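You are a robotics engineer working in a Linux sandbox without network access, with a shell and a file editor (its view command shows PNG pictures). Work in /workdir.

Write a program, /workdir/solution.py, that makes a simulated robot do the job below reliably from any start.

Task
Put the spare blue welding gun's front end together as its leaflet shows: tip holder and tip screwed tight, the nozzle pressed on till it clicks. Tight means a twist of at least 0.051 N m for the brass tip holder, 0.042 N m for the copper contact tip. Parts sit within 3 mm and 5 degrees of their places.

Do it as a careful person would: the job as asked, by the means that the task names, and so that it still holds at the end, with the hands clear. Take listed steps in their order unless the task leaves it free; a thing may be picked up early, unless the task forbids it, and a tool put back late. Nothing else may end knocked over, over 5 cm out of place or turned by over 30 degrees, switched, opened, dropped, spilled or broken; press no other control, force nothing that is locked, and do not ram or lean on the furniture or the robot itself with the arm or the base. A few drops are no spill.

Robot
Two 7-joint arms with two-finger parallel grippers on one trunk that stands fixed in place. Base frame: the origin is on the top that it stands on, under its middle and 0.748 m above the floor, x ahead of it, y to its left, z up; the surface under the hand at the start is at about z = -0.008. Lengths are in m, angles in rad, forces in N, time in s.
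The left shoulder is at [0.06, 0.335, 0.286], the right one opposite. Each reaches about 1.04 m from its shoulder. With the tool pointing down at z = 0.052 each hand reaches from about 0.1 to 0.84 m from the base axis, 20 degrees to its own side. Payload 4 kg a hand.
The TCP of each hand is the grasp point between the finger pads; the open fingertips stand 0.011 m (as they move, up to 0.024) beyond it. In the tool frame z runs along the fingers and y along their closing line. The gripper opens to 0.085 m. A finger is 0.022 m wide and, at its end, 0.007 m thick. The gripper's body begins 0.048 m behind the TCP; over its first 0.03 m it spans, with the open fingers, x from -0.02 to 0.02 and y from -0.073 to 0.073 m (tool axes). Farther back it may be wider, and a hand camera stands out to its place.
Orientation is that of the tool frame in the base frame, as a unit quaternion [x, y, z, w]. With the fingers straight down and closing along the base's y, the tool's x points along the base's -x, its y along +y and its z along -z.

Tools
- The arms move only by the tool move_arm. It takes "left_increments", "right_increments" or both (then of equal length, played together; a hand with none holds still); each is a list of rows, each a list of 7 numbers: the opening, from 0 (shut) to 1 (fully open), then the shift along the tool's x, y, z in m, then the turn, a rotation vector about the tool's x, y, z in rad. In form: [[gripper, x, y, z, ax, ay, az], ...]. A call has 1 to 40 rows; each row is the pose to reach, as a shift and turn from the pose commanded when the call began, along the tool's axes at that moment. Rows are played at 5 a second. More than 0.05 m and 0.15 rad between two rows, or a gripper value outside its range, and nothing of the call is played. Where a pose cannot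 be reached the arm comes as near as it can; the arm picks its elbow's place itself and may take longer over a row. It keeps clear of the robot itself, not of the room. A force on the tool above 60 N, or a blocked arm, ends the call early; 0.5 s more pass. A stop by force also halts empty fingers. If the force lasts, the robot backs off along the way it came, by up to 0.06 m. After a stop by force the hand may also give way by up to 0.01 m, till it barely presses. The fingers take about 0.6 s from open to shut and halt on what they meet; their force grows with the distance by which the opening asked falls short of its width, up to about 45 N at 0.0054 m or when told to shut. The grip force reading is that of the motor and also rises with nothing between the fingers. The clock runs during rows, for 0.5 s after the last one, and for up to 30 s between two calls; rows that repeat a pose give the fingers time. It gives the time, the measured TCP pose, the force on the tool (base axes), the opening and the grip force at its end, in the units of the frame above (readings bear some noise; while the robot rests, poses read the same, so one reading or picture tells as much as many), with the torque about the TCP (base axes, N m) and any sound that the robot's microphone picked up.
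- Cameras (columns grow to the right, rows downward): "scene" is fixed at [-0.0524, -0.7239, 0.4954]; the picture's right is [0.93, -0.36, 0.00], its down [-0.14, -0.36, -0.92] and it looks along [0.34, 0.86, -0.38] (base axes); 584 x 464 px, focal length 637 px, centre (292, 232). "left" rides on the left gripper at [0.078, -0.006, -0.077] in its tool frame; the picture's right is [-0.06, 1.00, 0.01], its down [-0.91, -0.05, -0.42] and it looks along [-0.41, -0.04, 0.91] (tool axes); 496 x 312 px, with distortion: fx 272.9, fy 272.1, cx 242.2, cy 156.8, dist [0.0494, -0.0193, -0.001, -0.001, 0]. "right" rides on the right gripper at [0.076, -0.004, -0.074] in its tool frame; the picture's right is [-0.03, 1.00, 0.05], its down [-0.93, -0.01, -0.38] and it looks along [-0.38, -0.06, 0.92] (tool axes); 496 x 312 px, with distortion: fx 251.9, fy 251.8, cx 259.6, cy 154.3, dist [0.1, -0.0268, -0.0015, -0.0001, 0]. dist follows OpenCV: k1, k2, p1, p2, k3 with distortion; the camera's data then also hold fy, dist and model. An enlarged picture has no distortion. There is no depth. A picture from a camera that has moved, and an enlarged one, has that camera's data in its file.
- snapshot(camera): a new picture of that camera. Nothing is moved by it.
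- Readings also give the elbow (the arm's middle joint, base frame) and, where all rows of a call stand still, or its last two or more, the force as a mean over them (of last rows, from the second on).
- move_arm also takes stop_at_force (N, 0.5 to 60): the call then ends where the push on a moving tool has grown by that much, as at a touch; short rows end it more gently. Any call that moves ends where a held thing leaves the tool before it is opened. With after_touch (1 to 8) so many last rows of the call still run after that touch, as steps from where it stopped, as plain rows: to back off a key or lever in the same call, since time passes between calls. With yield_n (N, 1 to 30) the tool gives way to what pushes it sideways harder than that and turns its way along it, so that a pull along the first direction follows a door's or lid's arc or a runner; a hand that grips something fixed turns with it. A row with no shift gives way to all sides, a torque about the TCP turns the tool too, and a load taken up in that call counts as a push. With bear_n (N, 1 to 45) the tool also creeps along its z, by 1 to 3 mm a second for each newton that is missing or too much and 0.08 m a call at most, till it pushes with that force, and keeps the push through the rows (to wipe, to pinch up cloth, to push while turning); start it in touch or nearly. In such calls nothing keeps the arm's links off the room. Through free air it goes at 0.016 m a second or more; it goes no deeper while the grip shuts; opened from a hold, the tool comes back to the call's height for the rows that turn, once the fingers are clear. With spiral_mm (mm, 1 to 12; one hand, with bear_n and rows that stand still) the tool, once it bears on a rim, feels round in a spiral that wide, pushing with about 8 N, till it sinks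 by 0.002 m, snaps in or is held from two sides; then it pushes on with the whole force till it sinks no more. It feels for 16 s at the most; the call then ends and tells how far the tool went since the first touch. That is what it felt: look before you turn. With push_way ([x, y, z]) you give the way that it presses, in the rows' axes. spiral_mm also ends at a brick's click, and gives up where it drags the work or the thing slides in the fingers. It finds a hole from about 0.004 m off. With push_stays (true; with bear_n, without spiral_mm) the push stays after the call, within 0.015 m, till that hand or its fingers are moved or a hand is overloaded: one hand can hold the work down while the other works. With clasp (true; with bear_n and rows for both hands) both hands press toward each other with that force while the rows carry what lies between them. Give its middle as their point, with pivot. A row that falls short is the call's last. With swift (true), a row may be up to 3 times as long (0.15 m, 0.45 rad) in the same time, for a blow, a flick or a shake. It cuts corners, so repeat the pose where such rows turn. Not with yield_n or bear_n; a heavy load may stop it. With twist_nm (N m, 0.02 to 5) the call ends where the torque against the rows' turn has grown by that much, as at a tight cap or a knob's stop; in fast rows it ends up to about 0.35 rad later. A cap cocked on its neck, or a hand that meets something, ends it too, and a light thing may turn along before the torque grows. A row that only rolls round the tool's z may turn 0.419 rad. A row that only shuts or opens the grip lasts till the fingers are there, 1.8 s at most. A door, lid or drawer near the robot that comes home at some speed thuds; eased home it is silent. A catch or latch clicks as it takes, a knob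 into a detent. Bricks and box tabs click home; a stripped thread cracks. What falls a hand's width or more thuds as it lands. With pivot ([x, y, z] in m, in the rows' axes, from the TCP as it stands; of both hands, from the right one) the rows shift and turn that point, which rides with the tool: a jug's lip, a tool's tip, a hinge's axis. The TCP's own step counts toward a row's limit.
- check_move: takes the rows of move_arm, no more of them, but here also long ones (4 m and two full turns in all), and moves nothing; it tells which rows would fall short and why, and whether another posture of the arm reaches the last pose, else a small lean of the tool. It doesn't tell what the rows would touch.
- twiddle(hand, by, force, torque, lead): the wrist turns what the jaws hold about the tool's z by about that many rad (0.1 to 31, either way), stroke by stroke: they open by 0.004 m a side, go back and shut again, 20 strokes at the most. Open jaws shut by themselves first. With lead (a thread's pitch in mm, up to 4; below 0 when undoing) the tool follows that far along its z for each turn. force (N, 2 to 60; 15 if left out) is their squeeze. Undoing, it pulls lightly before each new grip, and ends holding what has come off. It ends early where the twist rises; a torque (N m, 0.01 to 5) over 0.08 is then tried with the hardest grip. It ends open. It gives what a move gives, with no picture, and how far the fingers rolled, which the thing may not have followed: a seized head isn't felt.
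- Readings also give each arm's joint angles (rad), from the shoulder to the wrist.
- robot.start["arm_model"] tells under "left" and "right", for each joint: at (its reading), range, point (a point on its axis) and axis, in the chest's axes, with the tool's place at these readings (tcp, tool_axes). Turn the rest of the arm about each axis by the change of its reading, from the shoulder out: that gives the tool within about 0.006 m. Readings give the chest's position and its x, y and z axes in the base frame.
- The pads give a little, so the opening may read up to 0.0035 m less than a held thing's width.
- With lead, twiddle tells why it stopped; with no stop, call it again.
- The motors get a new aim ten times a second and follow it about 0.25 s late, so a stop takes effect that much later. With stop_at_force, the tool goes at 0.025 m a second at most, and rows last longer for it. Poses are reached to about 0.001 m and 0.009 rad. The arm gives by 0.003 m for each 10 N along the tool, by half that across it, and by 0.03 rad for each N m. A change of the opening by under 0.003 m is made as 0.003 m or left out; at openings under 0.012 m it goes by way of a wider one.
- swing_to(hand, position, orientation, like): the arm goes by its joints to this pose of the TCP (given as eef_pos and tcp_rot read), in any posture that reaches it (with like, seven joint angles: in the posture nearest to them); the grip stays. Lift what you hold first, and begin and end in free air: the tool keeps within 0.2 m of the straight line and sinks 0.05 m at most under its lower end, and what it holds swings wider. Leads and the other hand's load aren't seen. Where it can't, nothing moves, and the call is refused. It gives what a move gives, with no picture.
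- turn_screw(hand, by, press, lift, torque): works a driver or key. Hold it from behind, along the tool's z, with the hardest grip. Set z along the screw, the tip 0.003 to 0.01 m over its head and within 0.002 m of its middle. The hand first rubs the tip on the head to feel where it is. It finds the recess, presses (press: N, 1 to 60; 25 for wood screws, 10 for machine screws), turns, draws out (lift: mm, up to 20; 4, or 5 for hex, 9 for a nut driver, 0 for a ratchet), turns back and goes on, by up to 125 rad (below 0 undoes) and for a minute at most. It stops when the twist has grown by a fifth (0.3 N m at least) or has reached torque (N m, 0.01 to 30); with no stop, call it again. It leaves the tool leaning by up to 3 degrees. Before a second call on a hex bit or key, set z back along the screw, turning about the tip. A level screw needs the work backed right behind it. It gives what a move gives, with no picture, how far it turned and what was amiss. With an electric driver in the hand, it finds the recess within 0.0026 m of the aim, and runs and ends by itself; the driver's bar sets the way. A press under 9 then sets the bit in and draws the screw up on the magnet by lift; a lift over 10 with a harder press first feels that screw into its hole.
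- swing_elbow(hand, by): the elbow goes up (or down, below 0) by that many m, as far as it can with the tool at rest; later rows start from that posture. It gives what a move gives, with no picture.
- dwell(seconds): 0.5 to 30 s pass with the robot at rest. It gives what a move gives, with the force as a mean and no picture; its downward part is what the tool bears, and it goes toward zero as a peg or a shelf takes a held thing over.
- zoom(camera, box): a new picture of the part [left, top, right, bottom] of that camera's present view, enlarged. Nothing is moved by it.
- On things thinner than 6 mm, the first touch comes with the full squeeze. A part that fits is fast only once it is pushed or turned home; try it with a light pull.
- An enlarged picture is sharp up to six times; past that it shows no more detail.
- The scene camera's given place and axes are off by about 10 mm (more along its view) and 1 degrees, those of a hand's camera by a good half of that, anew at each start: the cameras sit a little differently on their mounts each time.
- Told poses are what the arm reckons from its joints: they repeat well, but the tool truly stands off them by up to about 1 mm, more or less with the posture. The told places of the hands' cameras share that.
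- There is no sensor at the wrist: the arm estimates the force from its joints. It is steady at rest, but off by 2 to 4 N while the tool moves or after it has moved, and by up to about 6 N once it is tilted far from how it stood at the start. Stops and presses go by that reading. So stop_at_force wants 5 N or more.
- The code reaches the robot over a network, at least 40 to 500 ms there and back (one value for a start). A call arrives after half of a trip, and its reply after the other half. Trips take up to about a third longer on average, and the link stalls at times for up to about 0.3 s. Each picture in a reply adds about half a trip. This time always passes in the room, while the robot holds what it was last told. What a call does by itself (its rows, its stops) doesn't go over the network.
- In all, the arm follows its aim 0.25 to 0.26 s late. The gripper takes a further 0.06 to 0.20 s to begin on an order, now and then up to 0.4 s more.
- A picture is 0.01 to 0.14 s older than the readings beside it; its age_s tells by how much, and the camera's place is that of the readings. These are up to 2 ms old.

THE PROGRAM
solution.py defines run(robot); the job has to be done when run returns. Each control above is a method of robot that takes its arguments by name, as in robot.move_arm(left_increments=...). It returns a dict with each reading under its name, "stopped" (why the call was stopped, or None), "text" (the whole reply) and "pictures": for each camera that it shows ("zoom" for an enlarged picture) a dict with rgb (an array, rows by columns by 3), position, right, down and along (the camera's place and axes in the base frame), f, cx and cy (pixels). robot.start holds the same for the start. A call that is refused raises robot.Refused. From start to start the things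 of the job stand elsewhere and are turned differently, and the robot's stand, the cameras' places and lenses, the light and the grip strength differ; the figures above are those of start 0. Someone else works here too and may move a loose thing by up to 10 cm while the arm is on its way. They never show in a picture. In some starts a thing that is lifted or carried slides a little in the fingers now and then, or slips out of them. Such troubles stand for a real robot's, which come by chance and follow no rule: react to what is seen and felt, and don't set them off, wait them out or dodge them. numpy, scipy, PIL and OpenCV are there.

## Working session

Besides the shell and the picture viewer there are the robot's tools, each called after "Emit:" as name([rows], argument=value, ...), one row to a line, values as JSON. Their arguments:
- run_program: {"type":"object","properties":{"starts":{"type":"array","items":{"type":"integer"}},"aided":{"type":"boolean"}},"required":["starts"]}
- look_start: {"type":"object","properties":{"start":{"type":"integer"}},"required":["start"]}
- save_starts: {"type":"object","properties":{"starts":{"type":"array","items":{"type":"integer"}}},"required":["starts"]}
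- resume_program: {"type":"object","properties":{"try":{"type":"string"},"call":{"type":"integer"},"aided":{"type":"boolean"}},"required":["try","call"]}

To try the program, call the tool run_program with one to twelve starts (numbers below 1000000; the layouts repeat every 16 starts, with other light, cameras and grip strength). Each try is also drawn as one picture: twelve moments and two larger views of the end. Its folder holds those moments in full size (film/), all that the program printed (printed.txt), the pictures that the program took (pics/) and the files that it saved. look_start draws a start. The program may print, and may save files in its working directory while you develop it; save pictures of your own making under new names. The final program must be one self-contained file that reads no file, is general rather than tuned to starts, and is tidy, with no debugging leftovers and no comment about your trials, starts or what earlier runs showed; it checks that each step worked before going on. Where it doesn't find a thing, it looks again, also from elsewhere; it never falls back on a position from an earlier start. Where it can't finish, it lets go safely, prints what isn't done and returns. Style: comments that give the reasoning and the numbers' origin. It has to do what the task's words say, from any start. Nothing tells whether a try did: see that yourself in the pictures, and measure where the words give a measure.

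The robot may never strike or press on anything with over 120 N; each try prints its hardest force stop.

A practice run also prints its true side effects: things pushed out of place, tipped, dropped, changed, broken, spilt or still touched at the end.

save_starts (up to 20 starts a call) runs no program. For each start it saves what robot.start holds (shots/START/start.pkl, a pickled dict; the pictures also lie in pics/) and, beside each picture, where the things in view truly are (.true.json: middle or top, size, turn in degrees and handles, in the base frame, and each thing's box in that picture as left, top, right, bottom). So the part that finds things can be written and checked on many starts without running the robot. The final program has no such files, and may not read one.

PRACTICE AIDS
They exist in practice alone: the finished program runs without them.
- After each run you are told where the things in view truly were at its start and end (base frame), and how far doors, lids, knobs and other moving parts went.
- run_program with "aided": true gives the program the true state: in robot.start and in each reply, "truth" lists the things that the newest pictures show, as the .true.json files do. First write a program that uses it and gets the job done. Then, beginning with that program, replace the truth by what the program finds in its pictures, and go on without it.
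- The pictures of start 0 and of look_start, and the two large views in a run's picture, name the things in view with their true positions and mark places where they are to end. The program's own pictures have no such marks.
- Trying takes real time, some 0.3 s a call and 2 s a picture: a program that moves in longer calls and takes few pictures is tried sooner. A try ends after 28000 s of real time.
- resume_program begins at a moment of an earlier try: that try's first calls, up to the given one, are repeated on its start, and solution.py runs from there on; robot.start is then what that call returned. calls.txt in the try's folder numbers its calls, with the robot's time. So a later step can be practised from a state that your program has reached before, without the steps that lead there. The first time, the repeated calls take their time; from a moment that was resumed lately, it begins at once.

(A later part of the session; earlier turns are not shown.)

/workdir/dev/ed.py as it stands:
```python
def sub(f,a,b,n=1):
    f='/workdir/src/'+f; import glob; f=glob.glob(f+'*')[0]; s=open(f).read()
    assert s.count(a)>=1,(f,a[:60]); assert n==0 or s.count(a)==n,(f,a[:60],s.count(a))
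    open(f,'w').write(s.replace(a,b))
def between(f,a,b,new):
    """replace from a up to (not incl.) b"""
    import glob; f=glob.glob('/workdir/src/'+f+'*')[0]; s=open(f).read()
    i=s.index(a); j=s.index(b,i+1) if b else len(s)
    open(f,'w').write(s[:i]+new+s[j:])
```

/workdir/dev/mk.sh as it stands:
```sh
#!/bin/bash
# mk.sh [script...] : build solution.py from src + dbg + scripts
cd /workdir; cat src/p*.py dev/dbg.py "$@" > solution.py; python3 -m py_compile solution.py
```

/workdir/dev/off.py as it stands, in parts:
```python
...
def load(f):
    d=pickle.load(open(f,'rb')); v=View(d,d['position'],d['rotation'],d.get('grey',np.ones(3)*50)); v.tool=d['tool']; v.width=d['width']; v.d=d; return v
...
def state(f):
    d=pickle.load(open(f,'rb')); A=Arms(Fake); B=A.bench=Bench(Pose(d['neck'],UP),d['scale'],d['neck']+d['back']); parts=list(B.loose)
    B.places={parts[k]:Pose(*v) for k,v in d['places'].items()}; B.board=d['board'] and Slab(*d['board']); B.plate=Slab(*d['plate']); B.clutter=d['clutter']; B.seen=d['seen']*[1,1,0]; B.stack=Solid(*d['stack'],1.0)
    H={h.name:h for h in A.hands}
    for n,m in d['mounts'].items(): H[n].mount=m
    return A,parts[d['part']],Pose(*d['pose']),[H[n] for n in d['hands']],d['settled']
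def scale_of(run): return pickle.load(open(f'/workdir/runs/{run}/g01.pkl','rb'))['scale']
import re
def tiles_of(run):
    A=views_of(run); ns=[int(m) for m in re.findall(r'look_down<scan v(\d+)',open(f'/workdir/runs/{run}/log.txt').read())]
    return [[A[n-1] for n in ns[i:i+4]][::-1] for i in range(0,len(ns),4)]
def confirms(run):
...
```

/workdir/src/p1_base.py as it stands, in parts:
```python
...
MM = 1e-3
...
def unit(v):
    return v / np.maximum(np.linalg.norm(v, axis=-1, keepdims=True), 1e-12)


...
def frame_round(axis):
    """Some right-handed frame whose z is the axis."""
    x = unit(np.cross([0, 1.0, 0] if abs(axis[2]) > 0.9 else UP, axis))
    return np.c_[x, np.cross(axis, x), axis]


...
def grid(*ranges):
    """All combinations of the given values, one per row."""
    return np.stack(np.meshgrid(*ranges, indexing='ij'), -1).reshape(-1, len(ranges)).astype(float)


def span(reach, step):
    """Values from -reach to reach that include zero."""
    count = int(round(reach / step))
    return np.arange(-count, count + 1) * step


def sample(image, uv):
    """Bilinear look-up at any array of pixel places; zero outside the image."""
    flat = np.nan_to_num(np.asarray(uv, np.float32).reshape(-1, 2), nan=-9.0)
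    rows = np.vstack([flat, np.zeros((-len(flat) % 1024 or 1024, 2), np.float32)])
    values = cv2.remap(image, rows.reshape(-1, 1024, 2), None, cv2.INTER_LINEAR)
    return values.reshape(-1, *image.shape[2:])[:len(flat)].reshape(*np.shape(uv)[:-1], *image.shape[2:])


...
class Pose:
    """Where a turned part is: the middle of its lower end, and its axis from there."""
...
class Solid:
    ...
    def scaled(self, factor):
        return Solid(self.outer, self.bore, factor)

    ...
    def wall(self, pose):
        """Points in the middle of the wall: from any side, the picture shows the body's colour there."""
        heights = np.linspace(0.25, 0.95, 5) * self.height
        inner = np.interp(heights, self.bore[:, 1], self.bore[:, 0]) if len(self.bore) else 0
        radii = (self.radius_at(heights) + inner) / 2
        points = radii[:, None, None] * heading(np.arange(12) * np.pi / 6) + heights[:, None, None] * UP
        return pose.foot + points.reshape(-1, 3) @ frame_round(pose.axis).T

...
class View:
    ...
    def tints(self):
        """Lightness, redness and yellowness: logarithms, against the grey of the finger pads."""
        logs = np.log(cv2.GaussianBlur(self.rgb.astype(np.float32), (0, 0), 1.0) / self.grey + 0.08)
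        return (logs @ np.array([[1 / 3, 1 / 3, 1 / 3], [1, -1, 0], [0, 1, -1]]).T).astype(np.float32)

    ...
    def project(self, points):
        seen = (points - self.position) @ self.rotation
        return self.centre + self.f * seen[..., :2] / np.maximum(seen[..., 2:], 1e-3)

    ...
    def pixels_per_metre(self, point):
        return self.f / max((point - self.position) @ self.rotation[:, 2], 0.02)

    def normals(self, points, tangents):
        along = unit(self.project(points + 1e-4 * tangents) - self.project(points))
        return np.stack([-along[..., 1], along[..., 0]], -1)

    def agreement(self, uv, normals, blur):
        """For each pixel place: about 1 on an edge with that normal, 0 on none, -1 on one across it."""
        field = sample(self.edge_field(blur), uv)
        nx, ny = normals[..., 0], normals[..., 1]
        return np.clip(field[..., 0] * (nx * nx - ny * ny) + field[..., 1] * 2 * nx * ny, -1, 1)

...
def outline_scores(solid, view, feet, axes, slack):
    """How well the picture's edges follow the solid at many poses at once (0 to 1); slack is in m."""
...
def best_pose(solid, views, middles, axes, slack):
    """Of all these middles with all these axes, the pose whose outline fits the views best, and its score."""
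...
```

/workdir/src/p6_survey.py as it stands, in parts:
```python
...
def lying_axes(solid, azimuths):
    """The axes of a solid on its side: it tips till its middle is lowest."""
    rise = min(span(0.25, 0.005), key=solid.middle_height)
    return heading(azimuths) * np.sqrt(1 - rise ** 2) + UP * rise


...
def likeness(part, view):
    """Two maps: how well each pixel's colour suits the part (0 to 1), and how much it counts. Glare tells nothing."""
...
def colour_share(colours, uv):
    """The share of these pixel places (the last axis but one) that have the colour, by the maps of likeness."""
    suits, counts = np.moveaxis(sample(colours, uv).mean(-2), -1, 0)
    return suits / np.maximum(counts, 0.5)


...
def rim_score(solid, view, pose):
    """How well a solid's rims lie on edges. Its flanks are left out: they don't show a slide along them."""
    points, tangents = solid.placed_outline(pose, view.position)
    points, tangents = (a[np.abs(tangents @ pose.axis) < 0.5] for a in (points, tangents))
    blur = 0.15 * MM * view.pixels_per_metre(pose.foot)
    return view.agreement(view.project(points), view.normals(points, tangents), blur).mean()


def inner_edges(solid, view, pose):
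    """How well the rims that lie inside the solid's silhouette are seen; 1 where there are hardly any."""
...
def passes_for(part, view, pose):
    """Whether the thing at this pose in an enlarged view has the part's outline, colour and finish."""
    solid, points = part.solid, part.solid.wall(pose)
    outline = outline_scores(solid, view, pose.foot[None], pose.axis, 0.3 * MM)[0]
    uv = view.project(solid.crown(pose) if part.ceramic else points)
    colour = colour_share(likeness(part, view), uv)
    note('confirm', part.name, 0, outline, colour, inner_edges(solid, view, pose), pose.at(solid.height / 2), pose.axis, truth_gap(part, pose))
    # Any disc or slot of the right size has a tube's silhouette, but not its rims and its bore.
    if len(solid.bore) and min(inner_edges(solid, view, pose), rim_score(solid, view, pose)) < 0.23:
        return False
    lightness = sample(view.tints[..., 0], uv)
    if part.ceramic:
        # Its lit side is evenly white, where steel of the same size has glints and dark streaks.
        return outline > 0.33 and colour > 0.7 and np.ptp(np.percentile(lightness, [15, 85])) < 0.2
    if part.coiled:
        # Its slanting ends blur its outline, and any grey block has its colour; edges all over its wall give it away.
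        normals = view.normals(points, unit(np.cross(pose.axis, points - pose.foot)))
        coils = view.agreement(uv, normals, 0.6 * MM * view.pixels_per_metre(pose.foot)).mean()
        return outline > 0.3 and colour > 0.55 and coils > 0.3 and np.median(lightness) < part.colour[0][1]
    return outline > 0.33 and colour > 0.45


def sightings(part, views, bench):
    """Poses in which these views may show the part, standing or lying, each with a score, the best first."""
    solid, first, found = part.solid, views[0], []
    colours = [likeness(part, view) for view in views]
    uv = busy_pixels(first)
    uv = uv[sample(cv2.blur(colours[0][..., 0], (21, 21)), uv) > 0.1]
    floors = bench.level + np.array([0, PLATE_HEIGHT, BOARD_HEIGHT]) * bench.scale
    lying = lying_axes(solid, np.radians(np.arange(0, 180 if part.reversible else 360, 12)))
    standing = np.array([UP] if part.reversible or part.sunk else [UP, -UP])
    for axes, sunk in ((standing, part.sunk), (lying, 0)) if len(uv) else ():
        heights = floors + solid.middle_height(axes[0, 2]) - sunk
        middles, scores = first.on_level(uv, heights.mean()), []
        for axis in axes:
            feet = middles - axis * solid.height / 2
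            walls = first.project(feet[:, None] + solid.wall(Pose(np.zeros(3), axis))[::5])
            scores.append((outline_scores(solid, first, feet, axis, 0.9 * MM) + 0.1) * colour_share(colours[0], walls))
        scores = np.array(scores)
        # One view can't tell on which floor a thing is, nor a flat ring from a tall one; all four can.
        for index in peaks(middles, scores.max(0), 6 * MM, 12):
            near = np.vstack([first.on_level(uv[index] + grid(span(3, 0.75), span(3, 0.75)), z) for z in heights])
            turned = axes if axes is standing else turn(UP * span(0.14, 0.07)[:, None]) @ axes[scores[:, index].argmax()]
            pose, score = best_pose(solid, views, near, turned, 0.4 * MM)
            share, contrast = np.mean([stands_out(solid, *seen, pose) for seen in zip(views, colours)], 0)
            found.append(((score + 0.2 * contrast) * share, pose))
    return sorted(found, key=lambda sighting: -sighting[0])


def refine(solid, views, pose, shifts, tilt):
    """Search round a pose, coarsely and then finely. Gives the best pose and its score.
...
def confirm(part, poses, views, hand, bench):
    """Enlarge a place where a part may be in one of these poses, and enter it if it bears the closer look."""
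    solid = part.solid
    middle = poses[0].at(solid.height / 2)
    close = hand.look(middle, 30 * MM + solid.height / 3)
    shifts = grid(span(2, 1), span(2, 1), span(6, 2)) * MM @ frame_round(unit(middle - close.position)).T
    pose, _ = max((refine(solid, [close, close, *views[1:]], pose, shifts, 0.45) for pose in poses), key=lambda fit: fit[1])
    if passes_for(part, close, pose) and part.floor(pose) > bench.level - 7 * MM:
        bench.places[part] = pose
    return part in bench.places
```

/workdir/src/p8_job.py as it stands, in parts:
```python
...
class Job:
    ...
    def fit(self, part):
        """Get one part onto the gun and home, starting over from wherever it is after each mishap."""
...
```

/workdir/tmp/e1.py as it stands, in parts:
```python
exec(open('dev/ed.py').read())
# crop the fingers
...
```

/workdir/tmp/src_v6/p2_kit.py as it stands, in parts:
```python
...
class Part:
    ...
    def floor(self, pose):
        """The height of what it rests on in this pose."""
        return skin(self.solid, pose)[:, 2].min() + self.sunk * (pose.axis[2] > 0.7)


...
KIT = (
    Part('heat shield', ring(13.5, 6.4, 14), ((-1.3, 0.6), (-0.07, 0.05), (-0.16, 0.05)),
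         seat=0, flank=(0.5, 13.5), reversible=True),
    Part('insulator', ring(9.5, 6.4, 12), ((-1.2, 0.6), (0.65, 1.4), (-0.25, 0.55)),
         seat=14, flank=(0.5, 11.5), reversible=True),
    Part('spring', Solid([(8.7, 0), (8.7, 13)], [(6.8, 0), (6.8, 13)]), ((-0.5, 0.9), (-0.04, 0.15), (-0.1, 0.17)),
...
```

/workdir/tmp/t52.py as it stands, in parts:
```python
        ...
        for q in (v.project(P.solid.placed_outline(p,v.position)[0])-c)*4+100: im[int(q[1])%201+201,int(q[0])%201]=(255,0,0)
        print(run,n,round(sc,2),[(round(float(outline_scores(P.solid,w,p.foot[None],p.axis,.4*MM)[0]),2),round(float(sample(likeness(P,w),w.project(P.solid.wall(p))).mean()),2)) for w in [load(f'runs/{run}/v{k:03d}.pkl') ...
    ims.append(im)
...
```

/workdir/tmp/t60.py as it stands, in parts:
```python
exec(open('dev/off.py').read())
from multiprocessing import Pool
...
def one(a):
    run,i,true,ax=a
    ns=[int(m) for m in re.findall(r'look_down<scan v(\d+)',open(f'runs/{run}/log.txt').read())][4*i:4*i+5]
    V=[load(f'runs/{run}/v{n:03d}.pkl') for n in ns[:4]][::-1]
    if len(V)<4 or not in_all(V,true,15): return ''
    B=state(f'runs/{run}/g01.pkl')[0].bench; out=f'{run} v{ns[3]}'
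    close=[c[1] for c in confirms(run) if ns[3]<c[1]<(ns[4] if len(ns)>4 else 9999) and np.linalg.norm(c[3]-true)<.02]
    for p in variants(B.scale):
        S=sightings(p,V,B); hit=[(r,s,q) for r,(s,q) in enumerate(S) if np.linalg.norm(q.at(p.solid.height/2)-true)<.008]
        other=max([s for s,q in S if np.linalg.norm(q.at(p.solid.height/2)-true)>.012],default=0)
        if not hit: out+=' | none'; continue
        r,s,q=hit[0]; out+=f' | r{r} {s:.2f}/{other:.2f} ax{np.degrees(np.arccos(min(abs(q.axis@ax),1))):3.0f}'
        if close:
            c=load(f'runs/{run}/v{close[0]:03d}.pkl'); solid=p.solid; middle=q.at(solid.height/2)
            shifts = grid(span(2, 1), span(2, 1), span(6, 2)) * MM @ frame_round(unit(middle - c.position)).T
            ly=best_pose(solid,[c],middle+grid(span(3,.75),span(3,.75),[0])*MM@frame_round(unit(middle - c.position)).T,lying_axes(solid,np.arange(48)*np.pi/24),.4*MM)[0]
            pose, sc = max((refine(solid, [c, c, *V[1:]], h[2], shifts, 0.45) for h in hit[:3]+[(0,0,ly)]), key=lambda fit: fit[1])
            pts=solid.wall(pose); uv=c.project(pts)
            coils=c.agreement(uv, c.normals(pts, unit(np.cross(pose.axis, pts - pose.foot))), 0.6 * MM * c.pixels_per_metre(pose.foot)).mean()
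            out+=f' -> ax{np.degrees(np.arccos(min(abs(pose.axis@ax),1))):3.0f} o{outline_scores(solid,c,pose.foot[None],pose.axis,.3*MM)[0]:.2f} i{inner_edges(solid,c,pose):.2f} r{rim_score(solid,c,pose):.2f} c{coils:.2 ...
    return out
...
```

```bash
cd /workdir && cat > tmp/t61.py <<'EOF'
exec(open('dev/off.py').read())
import os
from multiprocessing import Pool
def one(run):
    ns=[int(m) for m in re.findall(r'look_down<scan v(\d+)',open(f'runs/{run}/log.txt').read())]; out=[]
    B=state(f'runs/{run}/g01.pkl')[0].bench; p=KIT[2].scaled(B.scale); solid=p.solid
    for name,n,nums,middle,ax,gap in confirms(run):
        if name!='spring': continue
        V=[load(f'runs/{run}/v{k:03d}.pkl') for k in [k for k in ns if k<n][-4:]][::-1]; c=load(f'runs/{run}/v{n:03d}.pkl'); F=frame_round(unit(middle - c.position)).T
        shifts = grid(span(2, 1), span(2, 1), span(6, 2)) * MM @ F
        ly=best_pose(solid,[c],c.d['target']+grid(span(3,.75),span(3,.75),[0])*MM@F,lying_axes(solid,np.arange(48)*np.pi/24),.4*MM)[0]
        pose, sc = max((refine(solid, [c, c, *V[1:]], h, shifts, 0.45) for h in (Pose(middle-ax*solid.height/2,ax),ly)), key=lambda fit: fit[1])
        pts=solid.wall(pose); uv=c.project(pts); T=unit(np.cross(pose.axis, pts - pose.foot))
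        a=c.agreement(uv, c.normals(pts, T), 0.6 * MM * c.pixels_per_metre(pose.foot))
        front=np.cross(T,pose.axis)@unit(c.position-pose.foot)
        out.append((run,n,gap,abs(pose.axis[2]),outline_scores(solid,c,pose.foot[None],pose.axis,.3*MM)[0],inner_edges(solid,c,pose),rim_score(solid,c,pose),colour_share(likeness(p,c),uv),a.mean(),a[front>front.max()-.5].mean(),np.median(sample(c.tints[...,0],uv)),(p.floor(pose)-B.level)*1e3))
    return out
R=sum(Pool(2).map(one,[r for r in sorted(os.listdir('runs')) if r[:3] in('028','029','032','034')],1),[]); pickle.dump(R,open('tmp/t61.pkl','wb')); print(len(R))
for r in sorted(R,key=lambda r:(not 0<=r[2]<8,r[3]>.7,-r[9])):
    if r[4]>.25 and r[7]>.5 and r[9]>.25 or 0<=r[2]<8: print(r[0][1:3],r[0][9:],r[1],'gap %.0f up %.2f o %.2f i %.2f r %.2f col %.2f c %.2f front %.2f L %.2f fl %.0f'%r[2:])
EOF
time python3 tmp/t61.py
```

```text
248
32 107 231 gap 2 up 0.00 o 0.38 i 0.14 r 0.26 col 1.00 c 0.32 front 0.57 L 0.34 fl 3
32 107 405 gap 3 up 0.00 o 0.36 i 1.00 r 0.30 col 1.00 c 0.37 front 0.50 L 0.36 fl 3
32 107 142 gap 6 up 0.00 o 0.40 i 0.16 r 0.29 col 1.00 c 0.37 front 0.48 L 0.42 fl 1
32 107 126 gap 5 up 0.00 o 0.35 i 0.22 r 0.23 col 1.00 c 0.28 front 0.46 L 0.41 fl -0
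32 99 170 gap 3 up 0.00 o 0.35 i 1.00 r 0.33 col 0.93 c 0.35 front 0.45 L 0.03 fl -0
32 99 97 gap 2 up 0.00 o 0.33 i 1.00 r 0.28 col 0.87 c 0.35 front 0.41 L 0.16 fl -2
28 69 133 gap 2 up 0.00 o 0.52 i 1.00 r 0.51 col 0.95 c 0.26 front 0.40 L 0.31 fl -0
32 107 389 gap 6 up 0.00 o 0.33 i 0.21 r 0.30 col 0.98 c 0.21 front 0.39 L 0.31 fl 0
32 107 216 gap 2 up 0.00 o 0.37 i 0.25 r 0.27 col 0.98 c 0.25 front 0.38 L 0.46 fl 1
28 76 97 gap 2 up 0.00 o 0.42 i 0.55 r 0.36 col 0.88 c 0.31 front 0.34 L 0.09 fl 1
32 107 317 gap 3 up 0.00 o 0.39 i 0.18 r 0.32 col 0.99 c 0.28 front 0.34 L 0.34 fl -1
32 107 301 gap 3 up 0.00 o 0.31 i 1.00 r 0.26 col 0.99 c 0.32 front 0.33 L 0.34 fl -2
28 71 34 gap 4 up 1.00 o 0.63 i 0.51 r 0.56 col 0.99 c 0.96 front 0.96 L 0.38 fl 17
28 77 34 gap 2 up 1.00 o 0.72 i 0.59 r 0.67 col 1.00 c 0.94 front 0.94 L 0.39 fl 2
29 87 34 gap 5 up 1.00 o 0.77 i 0.72 r 0.62 col 0.98 c 0.92 front 0.92 L 0.38 fl 16
29 95 37 gap 3 up 1.00 o 0.52 i 0.50 r 0.52 col 1.00 c 0.89 front 0.89 L 0.43 fl 3
28 78 36 gap 3 up 1.00 o 0.56 i 0.52 r 0.58 col 1.00 c 0.88 front 0.88 L 0.44 fl 1
34 100 37 gap 5 up 1.00 o 0.85 i 0.78 r 0.69 col 1.00 c 0.88 front 0.88 L 0.35 fl 17
28 65 51 gap 2 up 1.00 o 0.69 i 0.65 r 0.63 col 1.00 c 0.87 front 0.87 L 0.44 fl 1
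28 70 48 gap 2 up 1.00 o 0.61 i 0.58 r 0.61 col 1.00 c 0.87 front 0.87 L 0.51 fl 0
29 95 80 gap 2 up 1.00 o 0.59 i 0.53 r 0.57 col 0.99 c 0.86 front 0.86 L 0.33 fl 1
32 100 38 gap 3 up 0.99 o 0.68 i 0.58 r 0.58 col 1.00 c 0.86 front 0.86 L 0.66 fl 15
29 87 77 gap 4 up 0.97 o 0.58 i 0.66 r 0.54 col 0.68 c 0.73 front 0.86 L -0.02 fl 14
28 71 76 gap 4 up 1.00 o 0.59 i 0.52 r 0.55 col 0.97 c 0.79 front 0.84 L 0.27 fl 18
29 84 36 gap 2 up 1.00 o 0.68 i 0.62 r 0.57 col 0.99 c 0.82 front 0.82 L 0.56 fl 14
29 88 34 gap 3 up 1.00 o 0.45 i 0.43 r 0.45 col 1.00 c 0.61 front 0.81 L 0.29 fl 6
28 66 76 gap 4 up 1.00 o 0.53 i 0.44 r 0.51 col 0.99 c 0.70 front 0.79 L 0.21 fl -2
28 73 33 gap 2 up 1.00 o 0.57 i 0.50 r 0.54 col 0.92 c 0.79 front 0.79 L 0.44 fl 14
29 93 34 gap 3 up 1.00 o 0.54 i 0.52 r 0.52 col 0.99 c 0.79 front 0.79 L 0.36 fl 0
29 83 34 gap 1 up 1.00 o 0.53 i 0.46 r 0.52 col 0.99 c 0.71 front 0.77 L 0.07 fl 2
32 96 34 gap 1 up 1.00 o 0.54 i 0.48 r 0.53 col 0.96 c 0.71 front 0.76 L 0.36 fl 1
28 65 34 gap 6 up 1.00 o 0.53 i 0.49 r 0.51 col 0.94 c 0.67 front 0.75 L 0.43 fl 6
28 72 38 gap 7 up 0.99 o 0.46 i 0.47 r 0.43 col 0.95 c 0.54 front 0.75 L 0.44 fl 3
34 101 37 gap 4 up 1.00 o 0.55 i 0.45 r 0.53 col 0.97 c 0.71 front 0.74 L 0.19 fl 2
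28 76 38 gap 3 up 1.00 o 0.61 i 0.53 r 0.56 col 1.00 c 0.74 front 0.74 L 0.06 fl 0
28 66 34 gap 2 up 0.98 o 0.59 i 0.47 r 0.47 col 0.99 c 0.73 front 0.73 L 0.38 fl -1
29 91 34 gap 2 up 1.00 o 0.43 i 0.37 r 0.43 col 0.99 c 0.60 front 0.72 L 0.49 fl 0
32 104 37 gap 3 up 0.95 o 0.48 i 0.61 r 0.50 col 0.85 c 0.42 front 0.70 L 0.14 fl -3
32 97 34 gap 4 up 1.00 o 0.43 i 0.39 r 0.43 col 0.96 c 0.60 front 0.68 L 0.40 fl 4
29 90 34 gap 3 up 1.00 o 0.49 i 0.44 r 0.46 col 0.99 c 0.60 front 0.68 L 0.27 fl 3
32 107 34 gap 3 up 1.00 o 0.57 i 0.43 r 0.53 col 0.99 c 0.67 front 0.67 L 0.32 fl 1
29 69 34 gap 2 up 1.00 o 0.56 i 0.45 r 0.53 col 0.98 c 0.58 front 0.67 L 0.48 fl 1
29 80 36 gap 6 up 1.00 o 0.46 i 0.42 r 0.46 col 0.98 c 0.55 front 0.64 L 0.38 fl -6
32 101 33 gap 1 up 0.98 o 0.57 i 0.59 r 0.57 col 0.88 c 0.46 front 0.64 L 0.23 fl -3
34 99 38 gap 3 up 1.00 o 0.51 i 0.47 r 0.49 col 0.99 c 0.51 front 0.63 L 0.21 fl 2
28 69 36 gap 2 up 1.00 o 0.55 i 0.44 r 0.52 col 0.97 c 0.56 front 0.63 L 0.43 fl 1
32 99 34 gap 1 up 1.00 o 0.52 i 0.45 r 0.50 col 1.00 c 0.51 front 0.63 L 0.24 fl 0
29 69 75 gap 4 up 1.00 o 0.57 i 0.49 r 0.55 col 0.98 c 0.58 front 0.60 L 0.30 fl 2
34 104 45 gap 3 up 1.00 o 0.40 i 0.44 r 0.35 col 0.90 c 0.45 front 0.56 L 0.15 fl 1
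32 80 35 gap 4 up 0.95 o 0.53 i 0.50 r 0.48 col 1.00 c 0.50 front 0.50 L 0.48 fl 5
28 70 36 gap 191 up 0.10 o 0.32 i 1.00 r 0.51 col 0.83 c 0.28 front 0.35 L 0.01 fl -1
32 99 104 gap 273 up 0.00 o 0.31 i 1.00 r 0.74 col 0.92 c 0.20 front 0.30 L 0.08 fl -4
28 69 99 gap 160 up 0.43 o 0.29 i 1.00 r 0.23 col 0.78 c 0.19 front 0.29 L 0.75 fl 2
32 107 233 gap 84 up 0.05 o 0.26 i 1.00 r 0.68 col 0.81 c 0.26 front 0.29 L 0.17 fl 2
32 99 124 gap 253 up 0.39 o 0.27 i 0.48 r 0.36 col 0.91 c 0.16 front 0.28 L -0.17 fl 21
32 107 120 gap 206 up 0.29 o 0.36 i 1.00 r 0.67 col 0.99 c 0.23 front 0.27 L 0.18 fl -9
32 107 129 gap 283 up 0.84 o 0.31 i 0.52 r 0.33 col 0.54 c 0.64 front 0.64 L 0.22 fl 6
32 99 129 gap 277 up 0.90 o 0.41 i 0.19 r 0.36 col 0.53 c 0.37 front 0.45 L -0.19 fl 2
real	3m7.054s
user	4m32.400s
sys	0m4.917s
```

```bash
cd /workdir && cat > tmp/e2.py <<'EOF'
exec(open('dev/ed.py').read())
between('p6','''    # Any disc or slot of the right size''','''def sightings''','''    lightness = sample(view.tints[..., 0], uv)
    # Any disc or slot of the right size has a tube's silhouette, but not its rims and its bore.
    rimmed = not len(solid.bore) or min(inner_edges(solid, view, pose), rim_score(solid, view, pose)) > 0.23
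    if part.ceramic:
        # Its lit side is evenly white, where steel of the same size has glints and dark streaks.
        return rimmed and outline > 0.33 and colour > 0.7 and np.ptp(np.percentile(lightness, [15, 85])) < 0.2
    if part.coiled:
        # Its slanting ends blur its rims, and any grey block has its colour; the coils on its near side give it away.
        tangents = unit(np.cross(pose.axis, points - pose.foot))
        facing = np.cross(tangents, pose.axis) @ unit(view.position - pose.foot)
        coils = view.agreement(uv, view.normals(points, tangents), 0.6 * MM * view.pixels_per_metre(pose.foot))
        coils = coils[facing > facing.max() - 0.5].mean()
        return ((rimmed or abs(pose.axis[2]) < 0.3) and outline > 0.28 and colour > 0.6 and coils * colour > 0.3
                and np.median(lightness) < part.colour[0][1])
    return rimmed and outline > 0.33 and colour > 0.45


''')
sub('p6','''    shifts = grid(span(2, 1), span(2, 1), span(6, 2)) * MM @ frame_round(unit(middle - close.position)).T
''','''    sight = frame_round(unit(middle - close.position)).T * MM
    if part.coiled:
        # From afar, the glints on its coils hide which way it lies.
        lying = lying_axes(solid, np.arange(48) * np.pi / 24)
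        poses = [*poses, best_pose(solid, [close], middle + grid(span(3, 0.75), span(3, 0.75), [0]) @ sight, lying, 0.4 * MM)[0]]
    shifts = grid(span(2, 1), span(2, 1), span(6, 2)) @ sight
''')
EOF
python3 tmp/e2.py; dev/mk.sh
```

```text
(no output)
```

Emit:
run_program(starts=[100,101,104,99,107,115], aided=true)

```text
start 100: the program ran to its end; ended at 1062 s after 456 calls; force stops 0; side effects: none; picture: runs/035_start100/film.png
truly, at the start (base frame, m): black heat shield middle [0.121, -0.01, 0.005], turned -160.0 degrees; red insulator middle [0.141, 0.055, 0.004], turned -94.0 degrees; nozzle spring middle [0.346, 0.014, 0.018], turned -98.0 degrees; white gas diffuser middle [0.1, -0.089, 0.008], turned 90.0 degrees; brass tip holder middle [0.293, -0.031, 0.019], turned 89.0 degrees; copper contact tip middle [0.327, -0.086, 0.02], turned -65.0 degrees; gas nozzle middle [0.36, -0.043, 0.051], turned 122.0 degrees; welding gun leaflet middle [0.543, -0.005, 0.138], turned -93.0 degrees; black leg insert middle [0.338, -0.168, 0.007], turned -103.0 degrees; black leg insert middle [0.375, -0.277, 0.007], turned -71.0 degrees; gun parts board middle [0.306, -0.041, 0.013], turned -65.0 degrees; hand guard middle [0.262, 0.31, 0.003], turned -93.0 degrees; dumbbell grip middle [0.314, 0.458, 0.052], turned -99.0 degrees; black leg insert middle [0.386, -0.346, 0.007], turned -66.0 degrees; hand guard middle [0.308, 0.376, 0.003], turned -128.0 degrees; long steel rib middle [0.247, -0.318, 0.026], turned -89.0 degrees
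truly, at the end (base frame, m): black heat shield middle [0.232, 0.058, 0.118], turned -84.0 degrees; nozzle spring middle [0.232, 0.058, 0.143], turned -10.0 degrees; white gas diffuser middle [0.232, 0.058, 0.164], turned 99.0 degrees; brass tip holder middle [0.232, 0.058, 0.164], turned 149.0 degrees; copper contact tip middle [0.232, 0.058, 0.187], turned 79.0 degrees; gas nozzle middle [0.232, 0.059, 0.165], turned 135.0 degrees; rusty dumbbell disc middle [0.29, 0.594, 0.012], turned -44.0 degrees; slotted steel plate middle [0.229, -0.611, 0.001], turned -92.0 degrees; dumbbell grip middle [0.314, 0.458, 0.052], turned -99.0 degrees; welding table leaflet middle [0.511, -0.613, 0.138], turned -93.0 degrees
heat shield: in place
insulator: in place
spring: in place
tip holder: in place
diffuser: in place
contact tip: in place
nozzle: in place
cpu 101 pics 139

start 101: the program ran to its end; ended at 1030 s after 464 calls; force stops 0; side effects: none; picture: runs/035_start101/film.png
truly, at the start (base frame, m): black heat shield middle [0.256, 0.236, -0.001], turned -76.0 degrees; red insulator middle [0.154, 0.238, -0.002], turned -42.0 degrees; nozzle spring middle [0.107, 0.036, -0.002], turned -113.0 degrees; white gas diffuser middle [0.345, 0.042, 0.002], turned 35.0 degrees; brass tip holder middle [0.236, 0.124, 0.013], turned 33.0 degrees; copper contact tip middle [0.235, 0.051, 0.014], turned -89.0 degrees; gas nozzle middle [0.285, 0.103, 0.047], turned 9.0 degrees; black leg insert middle [0.411, 0.011, 0.001], turned -33.0 degrees; black leg insert middle [0.42, -0.078, 0.001], turned -71.0 degrees; gun parts board middle [0.234, 0.102, 0.007], turned -89.0 degrees; long steel rib middle [0.288, -0.127, 0.022], turned -86.0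 degrees; welding gun leaflet middle [0.446, 0.313, 0.124], turned -96.0 degrees; long steel rib middle [0.254, -0.129, 0.022], turned -86.0 degrees; black leg insert middle [0.427, -0.149, 0.001], turned -67.0 degrees; long steel rib middle [0.219, -0.132, 0.022], turned -86.0 degrees; long rib comb middle [0.236, -0.131, 0.004], turned -86.0 degrees
truly, at the end (base frame, m): black heat shield middle [0.205, 0.234, 0.116], turned -132.0 degrees; white gas diffuser middle [0.204, 0.234, 0.163], turned -1.0 degrees; copper contact tip middle [0.204, 0.234, 0.186], turned 70.0 degrees; gas nozzle middle [0.205, 0.235, 0.164], turned -104.0 degrees; dumbbell grip middle [0.209, 0.682, 0.044], turned -65.0 degrees; dumbbell leaflet middle [0.463, 0.794, 0.124], turned -73.0 degrees
heat shield: in place
insulator: in place
spring: in place
tip holder: in place
diffuser: in place
contact tip: in place
nozzle: in place
cpu 141 pics 135

start 104: the program ran to its end; ended at 1102 s after 495 calls; force stops 0; side effects: none; picture: runs/035_start104/film.png
truly, at the start (base frame, m): black heat shield middle [0.481, 0.028, 0.009], turned -88.0 degrees; red insulator middle [0.274, 0.251, 0.003], turned 80.0 degrees; nozzle spring middle [0.244, 0.056, 0.003], turned 69.0 degrees; white gas diffuser middle [0.381, 0.208, 0.007], turned -1.0 degrees; brass tip holder middle [0.377, 0.087, 0.024], turned 146.0 degrees; copper contact tip middle [0.391, 0.047, 0.019], turned -93.0 degrees; gas nozzle middle [0.442, 0.093, 0.05], turned -149.0 degrees; hand guard middle [0.415, 0.449, 0.003], turned -43.0 degrees; dumbbell grip middle [0.376, 0.604, 0.052], turned -95.0 degrees; black leg insert middle [0.458, -0.097, 0.006], turned -75.0 degrees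; black leg insert middle [0.445, -0.025, 0.006], turned -96.0 degrees; black leg insert middle [0.473, -0.165, 0.006], turned -68.0 degrees; welding gun leaflet middle [0.644, 0.307, 0.125], turned -97.0 degrees; hand guard middle [0.445, 0.592, 0.003], turned -59.0 degrees; long steel rib middle [0.277, -0.089, 0.027], turned -40.0 degrees; thick brass washer middle [0.263, 0.475, 0.002], turned -146.0 degrees
truly, at the end (base frame, m): black heat shield middle [0.338, 0.251, 0.115], turned -36.0 degrees; white gas diffuser middle [0.338, 0.251, 0.161], turned -9.0 degrees; copper contact tip middle [0.338, 0.251, 0.183], turned 1.0 degrees; gas nozzle middle [0.338, 0.251, 0.161], turned -135.0 degrees; dumbbell grip middle [0.376, 0.604, 0.052], turned -95.0 degrees; timing sprocket middle [0.249, 0.657, 0.009], turned -153.0 degrees
heat shield: in place
insulator: the fingers did not close on it
insulator: in place
spring: in place
tip holder: in place
diffuser: in place
contact tip: in place
nozzle: in place
cpu 116 pics 150

start 99: the program ran to its end; ended at 2545 s after 1471 calls; force stops 0; side effects: none; picture: runs/035_start99/film.png
truly, at the start (base frame, m): black heat shield middle [0.366, -0.359, 0.015], turned -103.0 degrees; red insulator middle [0.385, -0.199, -0.001], turned -134.0 degrees; nozzle spring middle [0.191, -0.359, 0.0], turned -120.0 degrees; white gas diffuser middle [0.333, -0.208, 0.002], turned -86.0 degrees; brass tip holder middle [0.317, -0.315, 0.022], turned 140.0 degrees; copper contact tip middle [0.309, -0.352, 0.016], turned -86.0 degrees; gas nozzle middle [0.358, -0.296, 0.05], turned 101.0 degrees; welding gun leaflet middle [0.579, -0.183, 0.133], turned -94.0 degrees; long steel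 rib middle [0.318, -0.531, 0.025], turned -86.0 degrees; long steel rib middle [0.354, -0.529, 0.025], turned -86.0 degrees; long steel rib middle [0.283, -0.534, 0.025], turned -86.0 degrees; long steel rib middle [0.247, -0.536, 0.025], turned -86.0 degrees; long rib comb middle [0.3, -0.532, 0.005], turned -86.0 degrees; hand guard middle [0.279, 0.058, -0.001], turned -40.0 degrees; black leg insert middle [0.428, -0.49, 0.003], turned -86.0 degrees; black leg insert middle [0.423, -0.418, 0.003], turned -86.0 degrees
truly, at the end (base frame, m): black heat shield middle [0.272, -0.17, 0.121], turned 6.0 degrees; red insulator middle [0.272, -0.17, 0.135], turned -133.0 degrees; nozzle spring middle [0.272, -0.17, 0.149], turned -178.0 degrees; white gas diffuser middle [-0.057, -0.287, 0.002], turned 102.0 degrees; brass tip holder middle [0.272, -0.17, 0.171], turned 55.0 degrees; copper contact tip middle [0.309, -0.354, 0.016], turned -86.0 degrees; gas nozzle middle [0.358, -0.297, 0.05], turned 101.0 degrees; long steel rib middle [0.247, -0.536, 0.025], turned -86.0 degrees; long steel rib middle [0.283, -0.534, 0.025], turned -86.0 degrees; long steel rib middle [0.318, -0.531, 0.025], turned -86.0 degrees; long steel rib middle [0.354, -0.529, 0.025], turned -86.0 degrees; long rib comb middle [0.3, -0.532, 0.005], turned -86.0 degrees
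heat shield: in place
insulator: in place
spring: in place
tip holder: in place
diffuser: the fingers did not close on it
diffuser: the fingers did not close on it
diffuser: it is nowhere to be seen
diffuser: it is nowhere to be seen
diffuser: it is nowhere to be seen
diffuser: it is nowhere to be seen
diffuser: it is nowhere to be seen
diffuser: it is nowhere to be seen
diffuser: it is nowhere to be seen
diffuser: it is nowhere to be seen
diffuser: it is nowhere to be seen
Stopped: the diffuser could not be fitted. Not done: diffuser, contact tip, nozzle.
cpu 543 pics 601

start 107: the program ran to its end; ended at 1061 s after 491 calls; force stops 0; side effects: none; picture: runs/035_start107/film.png
truly, at the start (base frame, m): black heat shield middle [0.233, -0.01, -0.002], turned -10.0 degrees; red insulator middle [0.231, 0.035, -0.003], turned -89.0 degrees; nozzle spring middle [0.377, -0.189, -0.002], turned -6.0 degrees; white gas diffuser middle [0.197, -0.174, 0.001], turned -104.0 degrees; brass tip holder middle [0.333, -0.114, 0.013], turned -127.0 degrees; copper contact tip middle [0.318, -0.134, 0.014], turned -94.0 degrees; gas nozzle middle [0.372, -0.085, 0.047], turned -128.0 degrees; black leg insert middle [0.418, -0.287, 0.0], turned -94.0 degrees; black leg insert middle [0.423, -0.215, 0.0], turned -94.0 degrees; long steel rib middle [0.339, -0.316, 0.022], turned -94.0 degrees; black leg insert middle [0.423, -0.367, 0.0], turned -93.0 degrees; long steel rib middle [0.304, -0.313, 0.022], turned -94.0 degrees; long steel rib middle [0.269, -0.311, 0.022], turned -94.0 degrees; black leg insert middle [0.414, -0.439, 0.0], turned -95.0 degrees; long rib comb middle [0.286, -0.312, 0.003], turned -94.0 degrees; long steel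 rib middle [0.233, -0.309, 0.022], turned -94.0 degrees
truly, at the end (base frame, m): black heat shield middle [0.304, 0.052, 0.117], turned 121.0 degrees; red insulator middle [0.305, 0.052, 0.13], turned 38.0 degrees; nozzle spring middle [0.304, 0.052, 0.144], turned 68.0 degrees; white gas diffuser middle [0.305, 0.052, 0.166], turned -106.0 degrees; brass tip holder middle [0.304, 0.052, 0.166], turned -28.0 degrees; copper contact tip middle [0.304, 0.052, 0.189], turned 153.0 degrees; gas nozzle middle [0.305, 0.052, 0.166], turned -114.0 degrees; rusty dumbbell disc middle [0.275, 0.624, 0.006], turned -45.0 degrees; slotted steel plate middle [0.253, -0.601, -0.006], turned -99.0 degrees
heat shield: in place
insulator: in place
spring: in place
tip holder: the fingers did not close on it
tip holder: in place
diffuser: in place
contact tip: in place
nozzle: in place
cpu 129 pics 146

start 115: the program ran to its end; ended at 1579 s after 708 calls; force stops 0; side effects: none; picture: runs/035_start115/film.png
truly, at the start (base frame, m): black heat shield middle [0.366, -0.359, 0.015], turned -103.0 degrees; red insulator middle [0.385, -0.199, -0.001], turned -134.0 degrees; nozzle spring middle [0.191, -0.359, 0.0], turned -120.0 degrees; white gas diffuser middle [0.334, -0.195, 0.002], turned -113.0 degrees; brass tip holder middle [0.317, -0.315, 0.022], turned 140.0 degrees; copper contact tip middle [0.309, -0.352, 0.016], turned -86.0 degrees; gas nozzle middle [0.358, -0.296, 0.05], turned 101.0 degrees; welding gun leaflet middle [0.579, -0.183, 0.133], turned -94.0 degrees; long steel rib middle [0.354, -0.529, 0.025], turned -86.0 degrees; black leg insert middle [0.428, -0.49, 0.003], turned -86.0 degrees; long steel rib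 middle [0.318, -0.531, 0.025], turned -86.0 degrees; black leg insert middle [0.423, -0.418, 0.003], turned -86.0 degrees; black leg insert middle [0.433, -0.562, 0.003], turned -86.0 degrees; long steel rib middle [0.282, -0.534, 0.025], turned -86.0 degrees; long rib comb middle [0.3, -0.532, 0.005], turned -86.0 degrees; long steel rib middle [0.247, -0.536, 0.025], turned -86.0 degrees
truly, at the end (base frame, m): black heat shield middle [0.272, -0.171, 0.121], turned 26.0 degrees; white gas diffuser middle [0.272, -0.17, 0.171], turned 79.0 degrees; copper contact tip middle [0.272, -0.17, 0.195], turned -96.0 degrees; gas nozzle middle [0.272, -0.17, 0.172], turned 102.0 degrees; long steel rib middle [0.247, -0.536, 0.025], turned -86.0 degrees; long steel rib middle [0.282, -0.534, 0.025], turned -86.0 degrees; long steel rib middle [0.318, -0.531, 0.025], turned -86.0 degrees; long steel rib middle [0.354, -0.529, 0.025], turned -86.0 degrees; long rib comb middle [0.3, -0.532, 0.005], turned -86.0 degrees
heat shield: in place
insulator: in place
spring: in place
tip holder: it is no longer where it was seen
tip holder: in place
diffuser: the fingers did not close on it
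diffuser: the fingers did not close on it
diffuser: the fingers did not close on it
diffuser: it slipped out of the fingers
diffuser: the fingers did not close on it
diffuser: in place
contact tip: in place
nozzle: in place
cpu 334 pics 209
```

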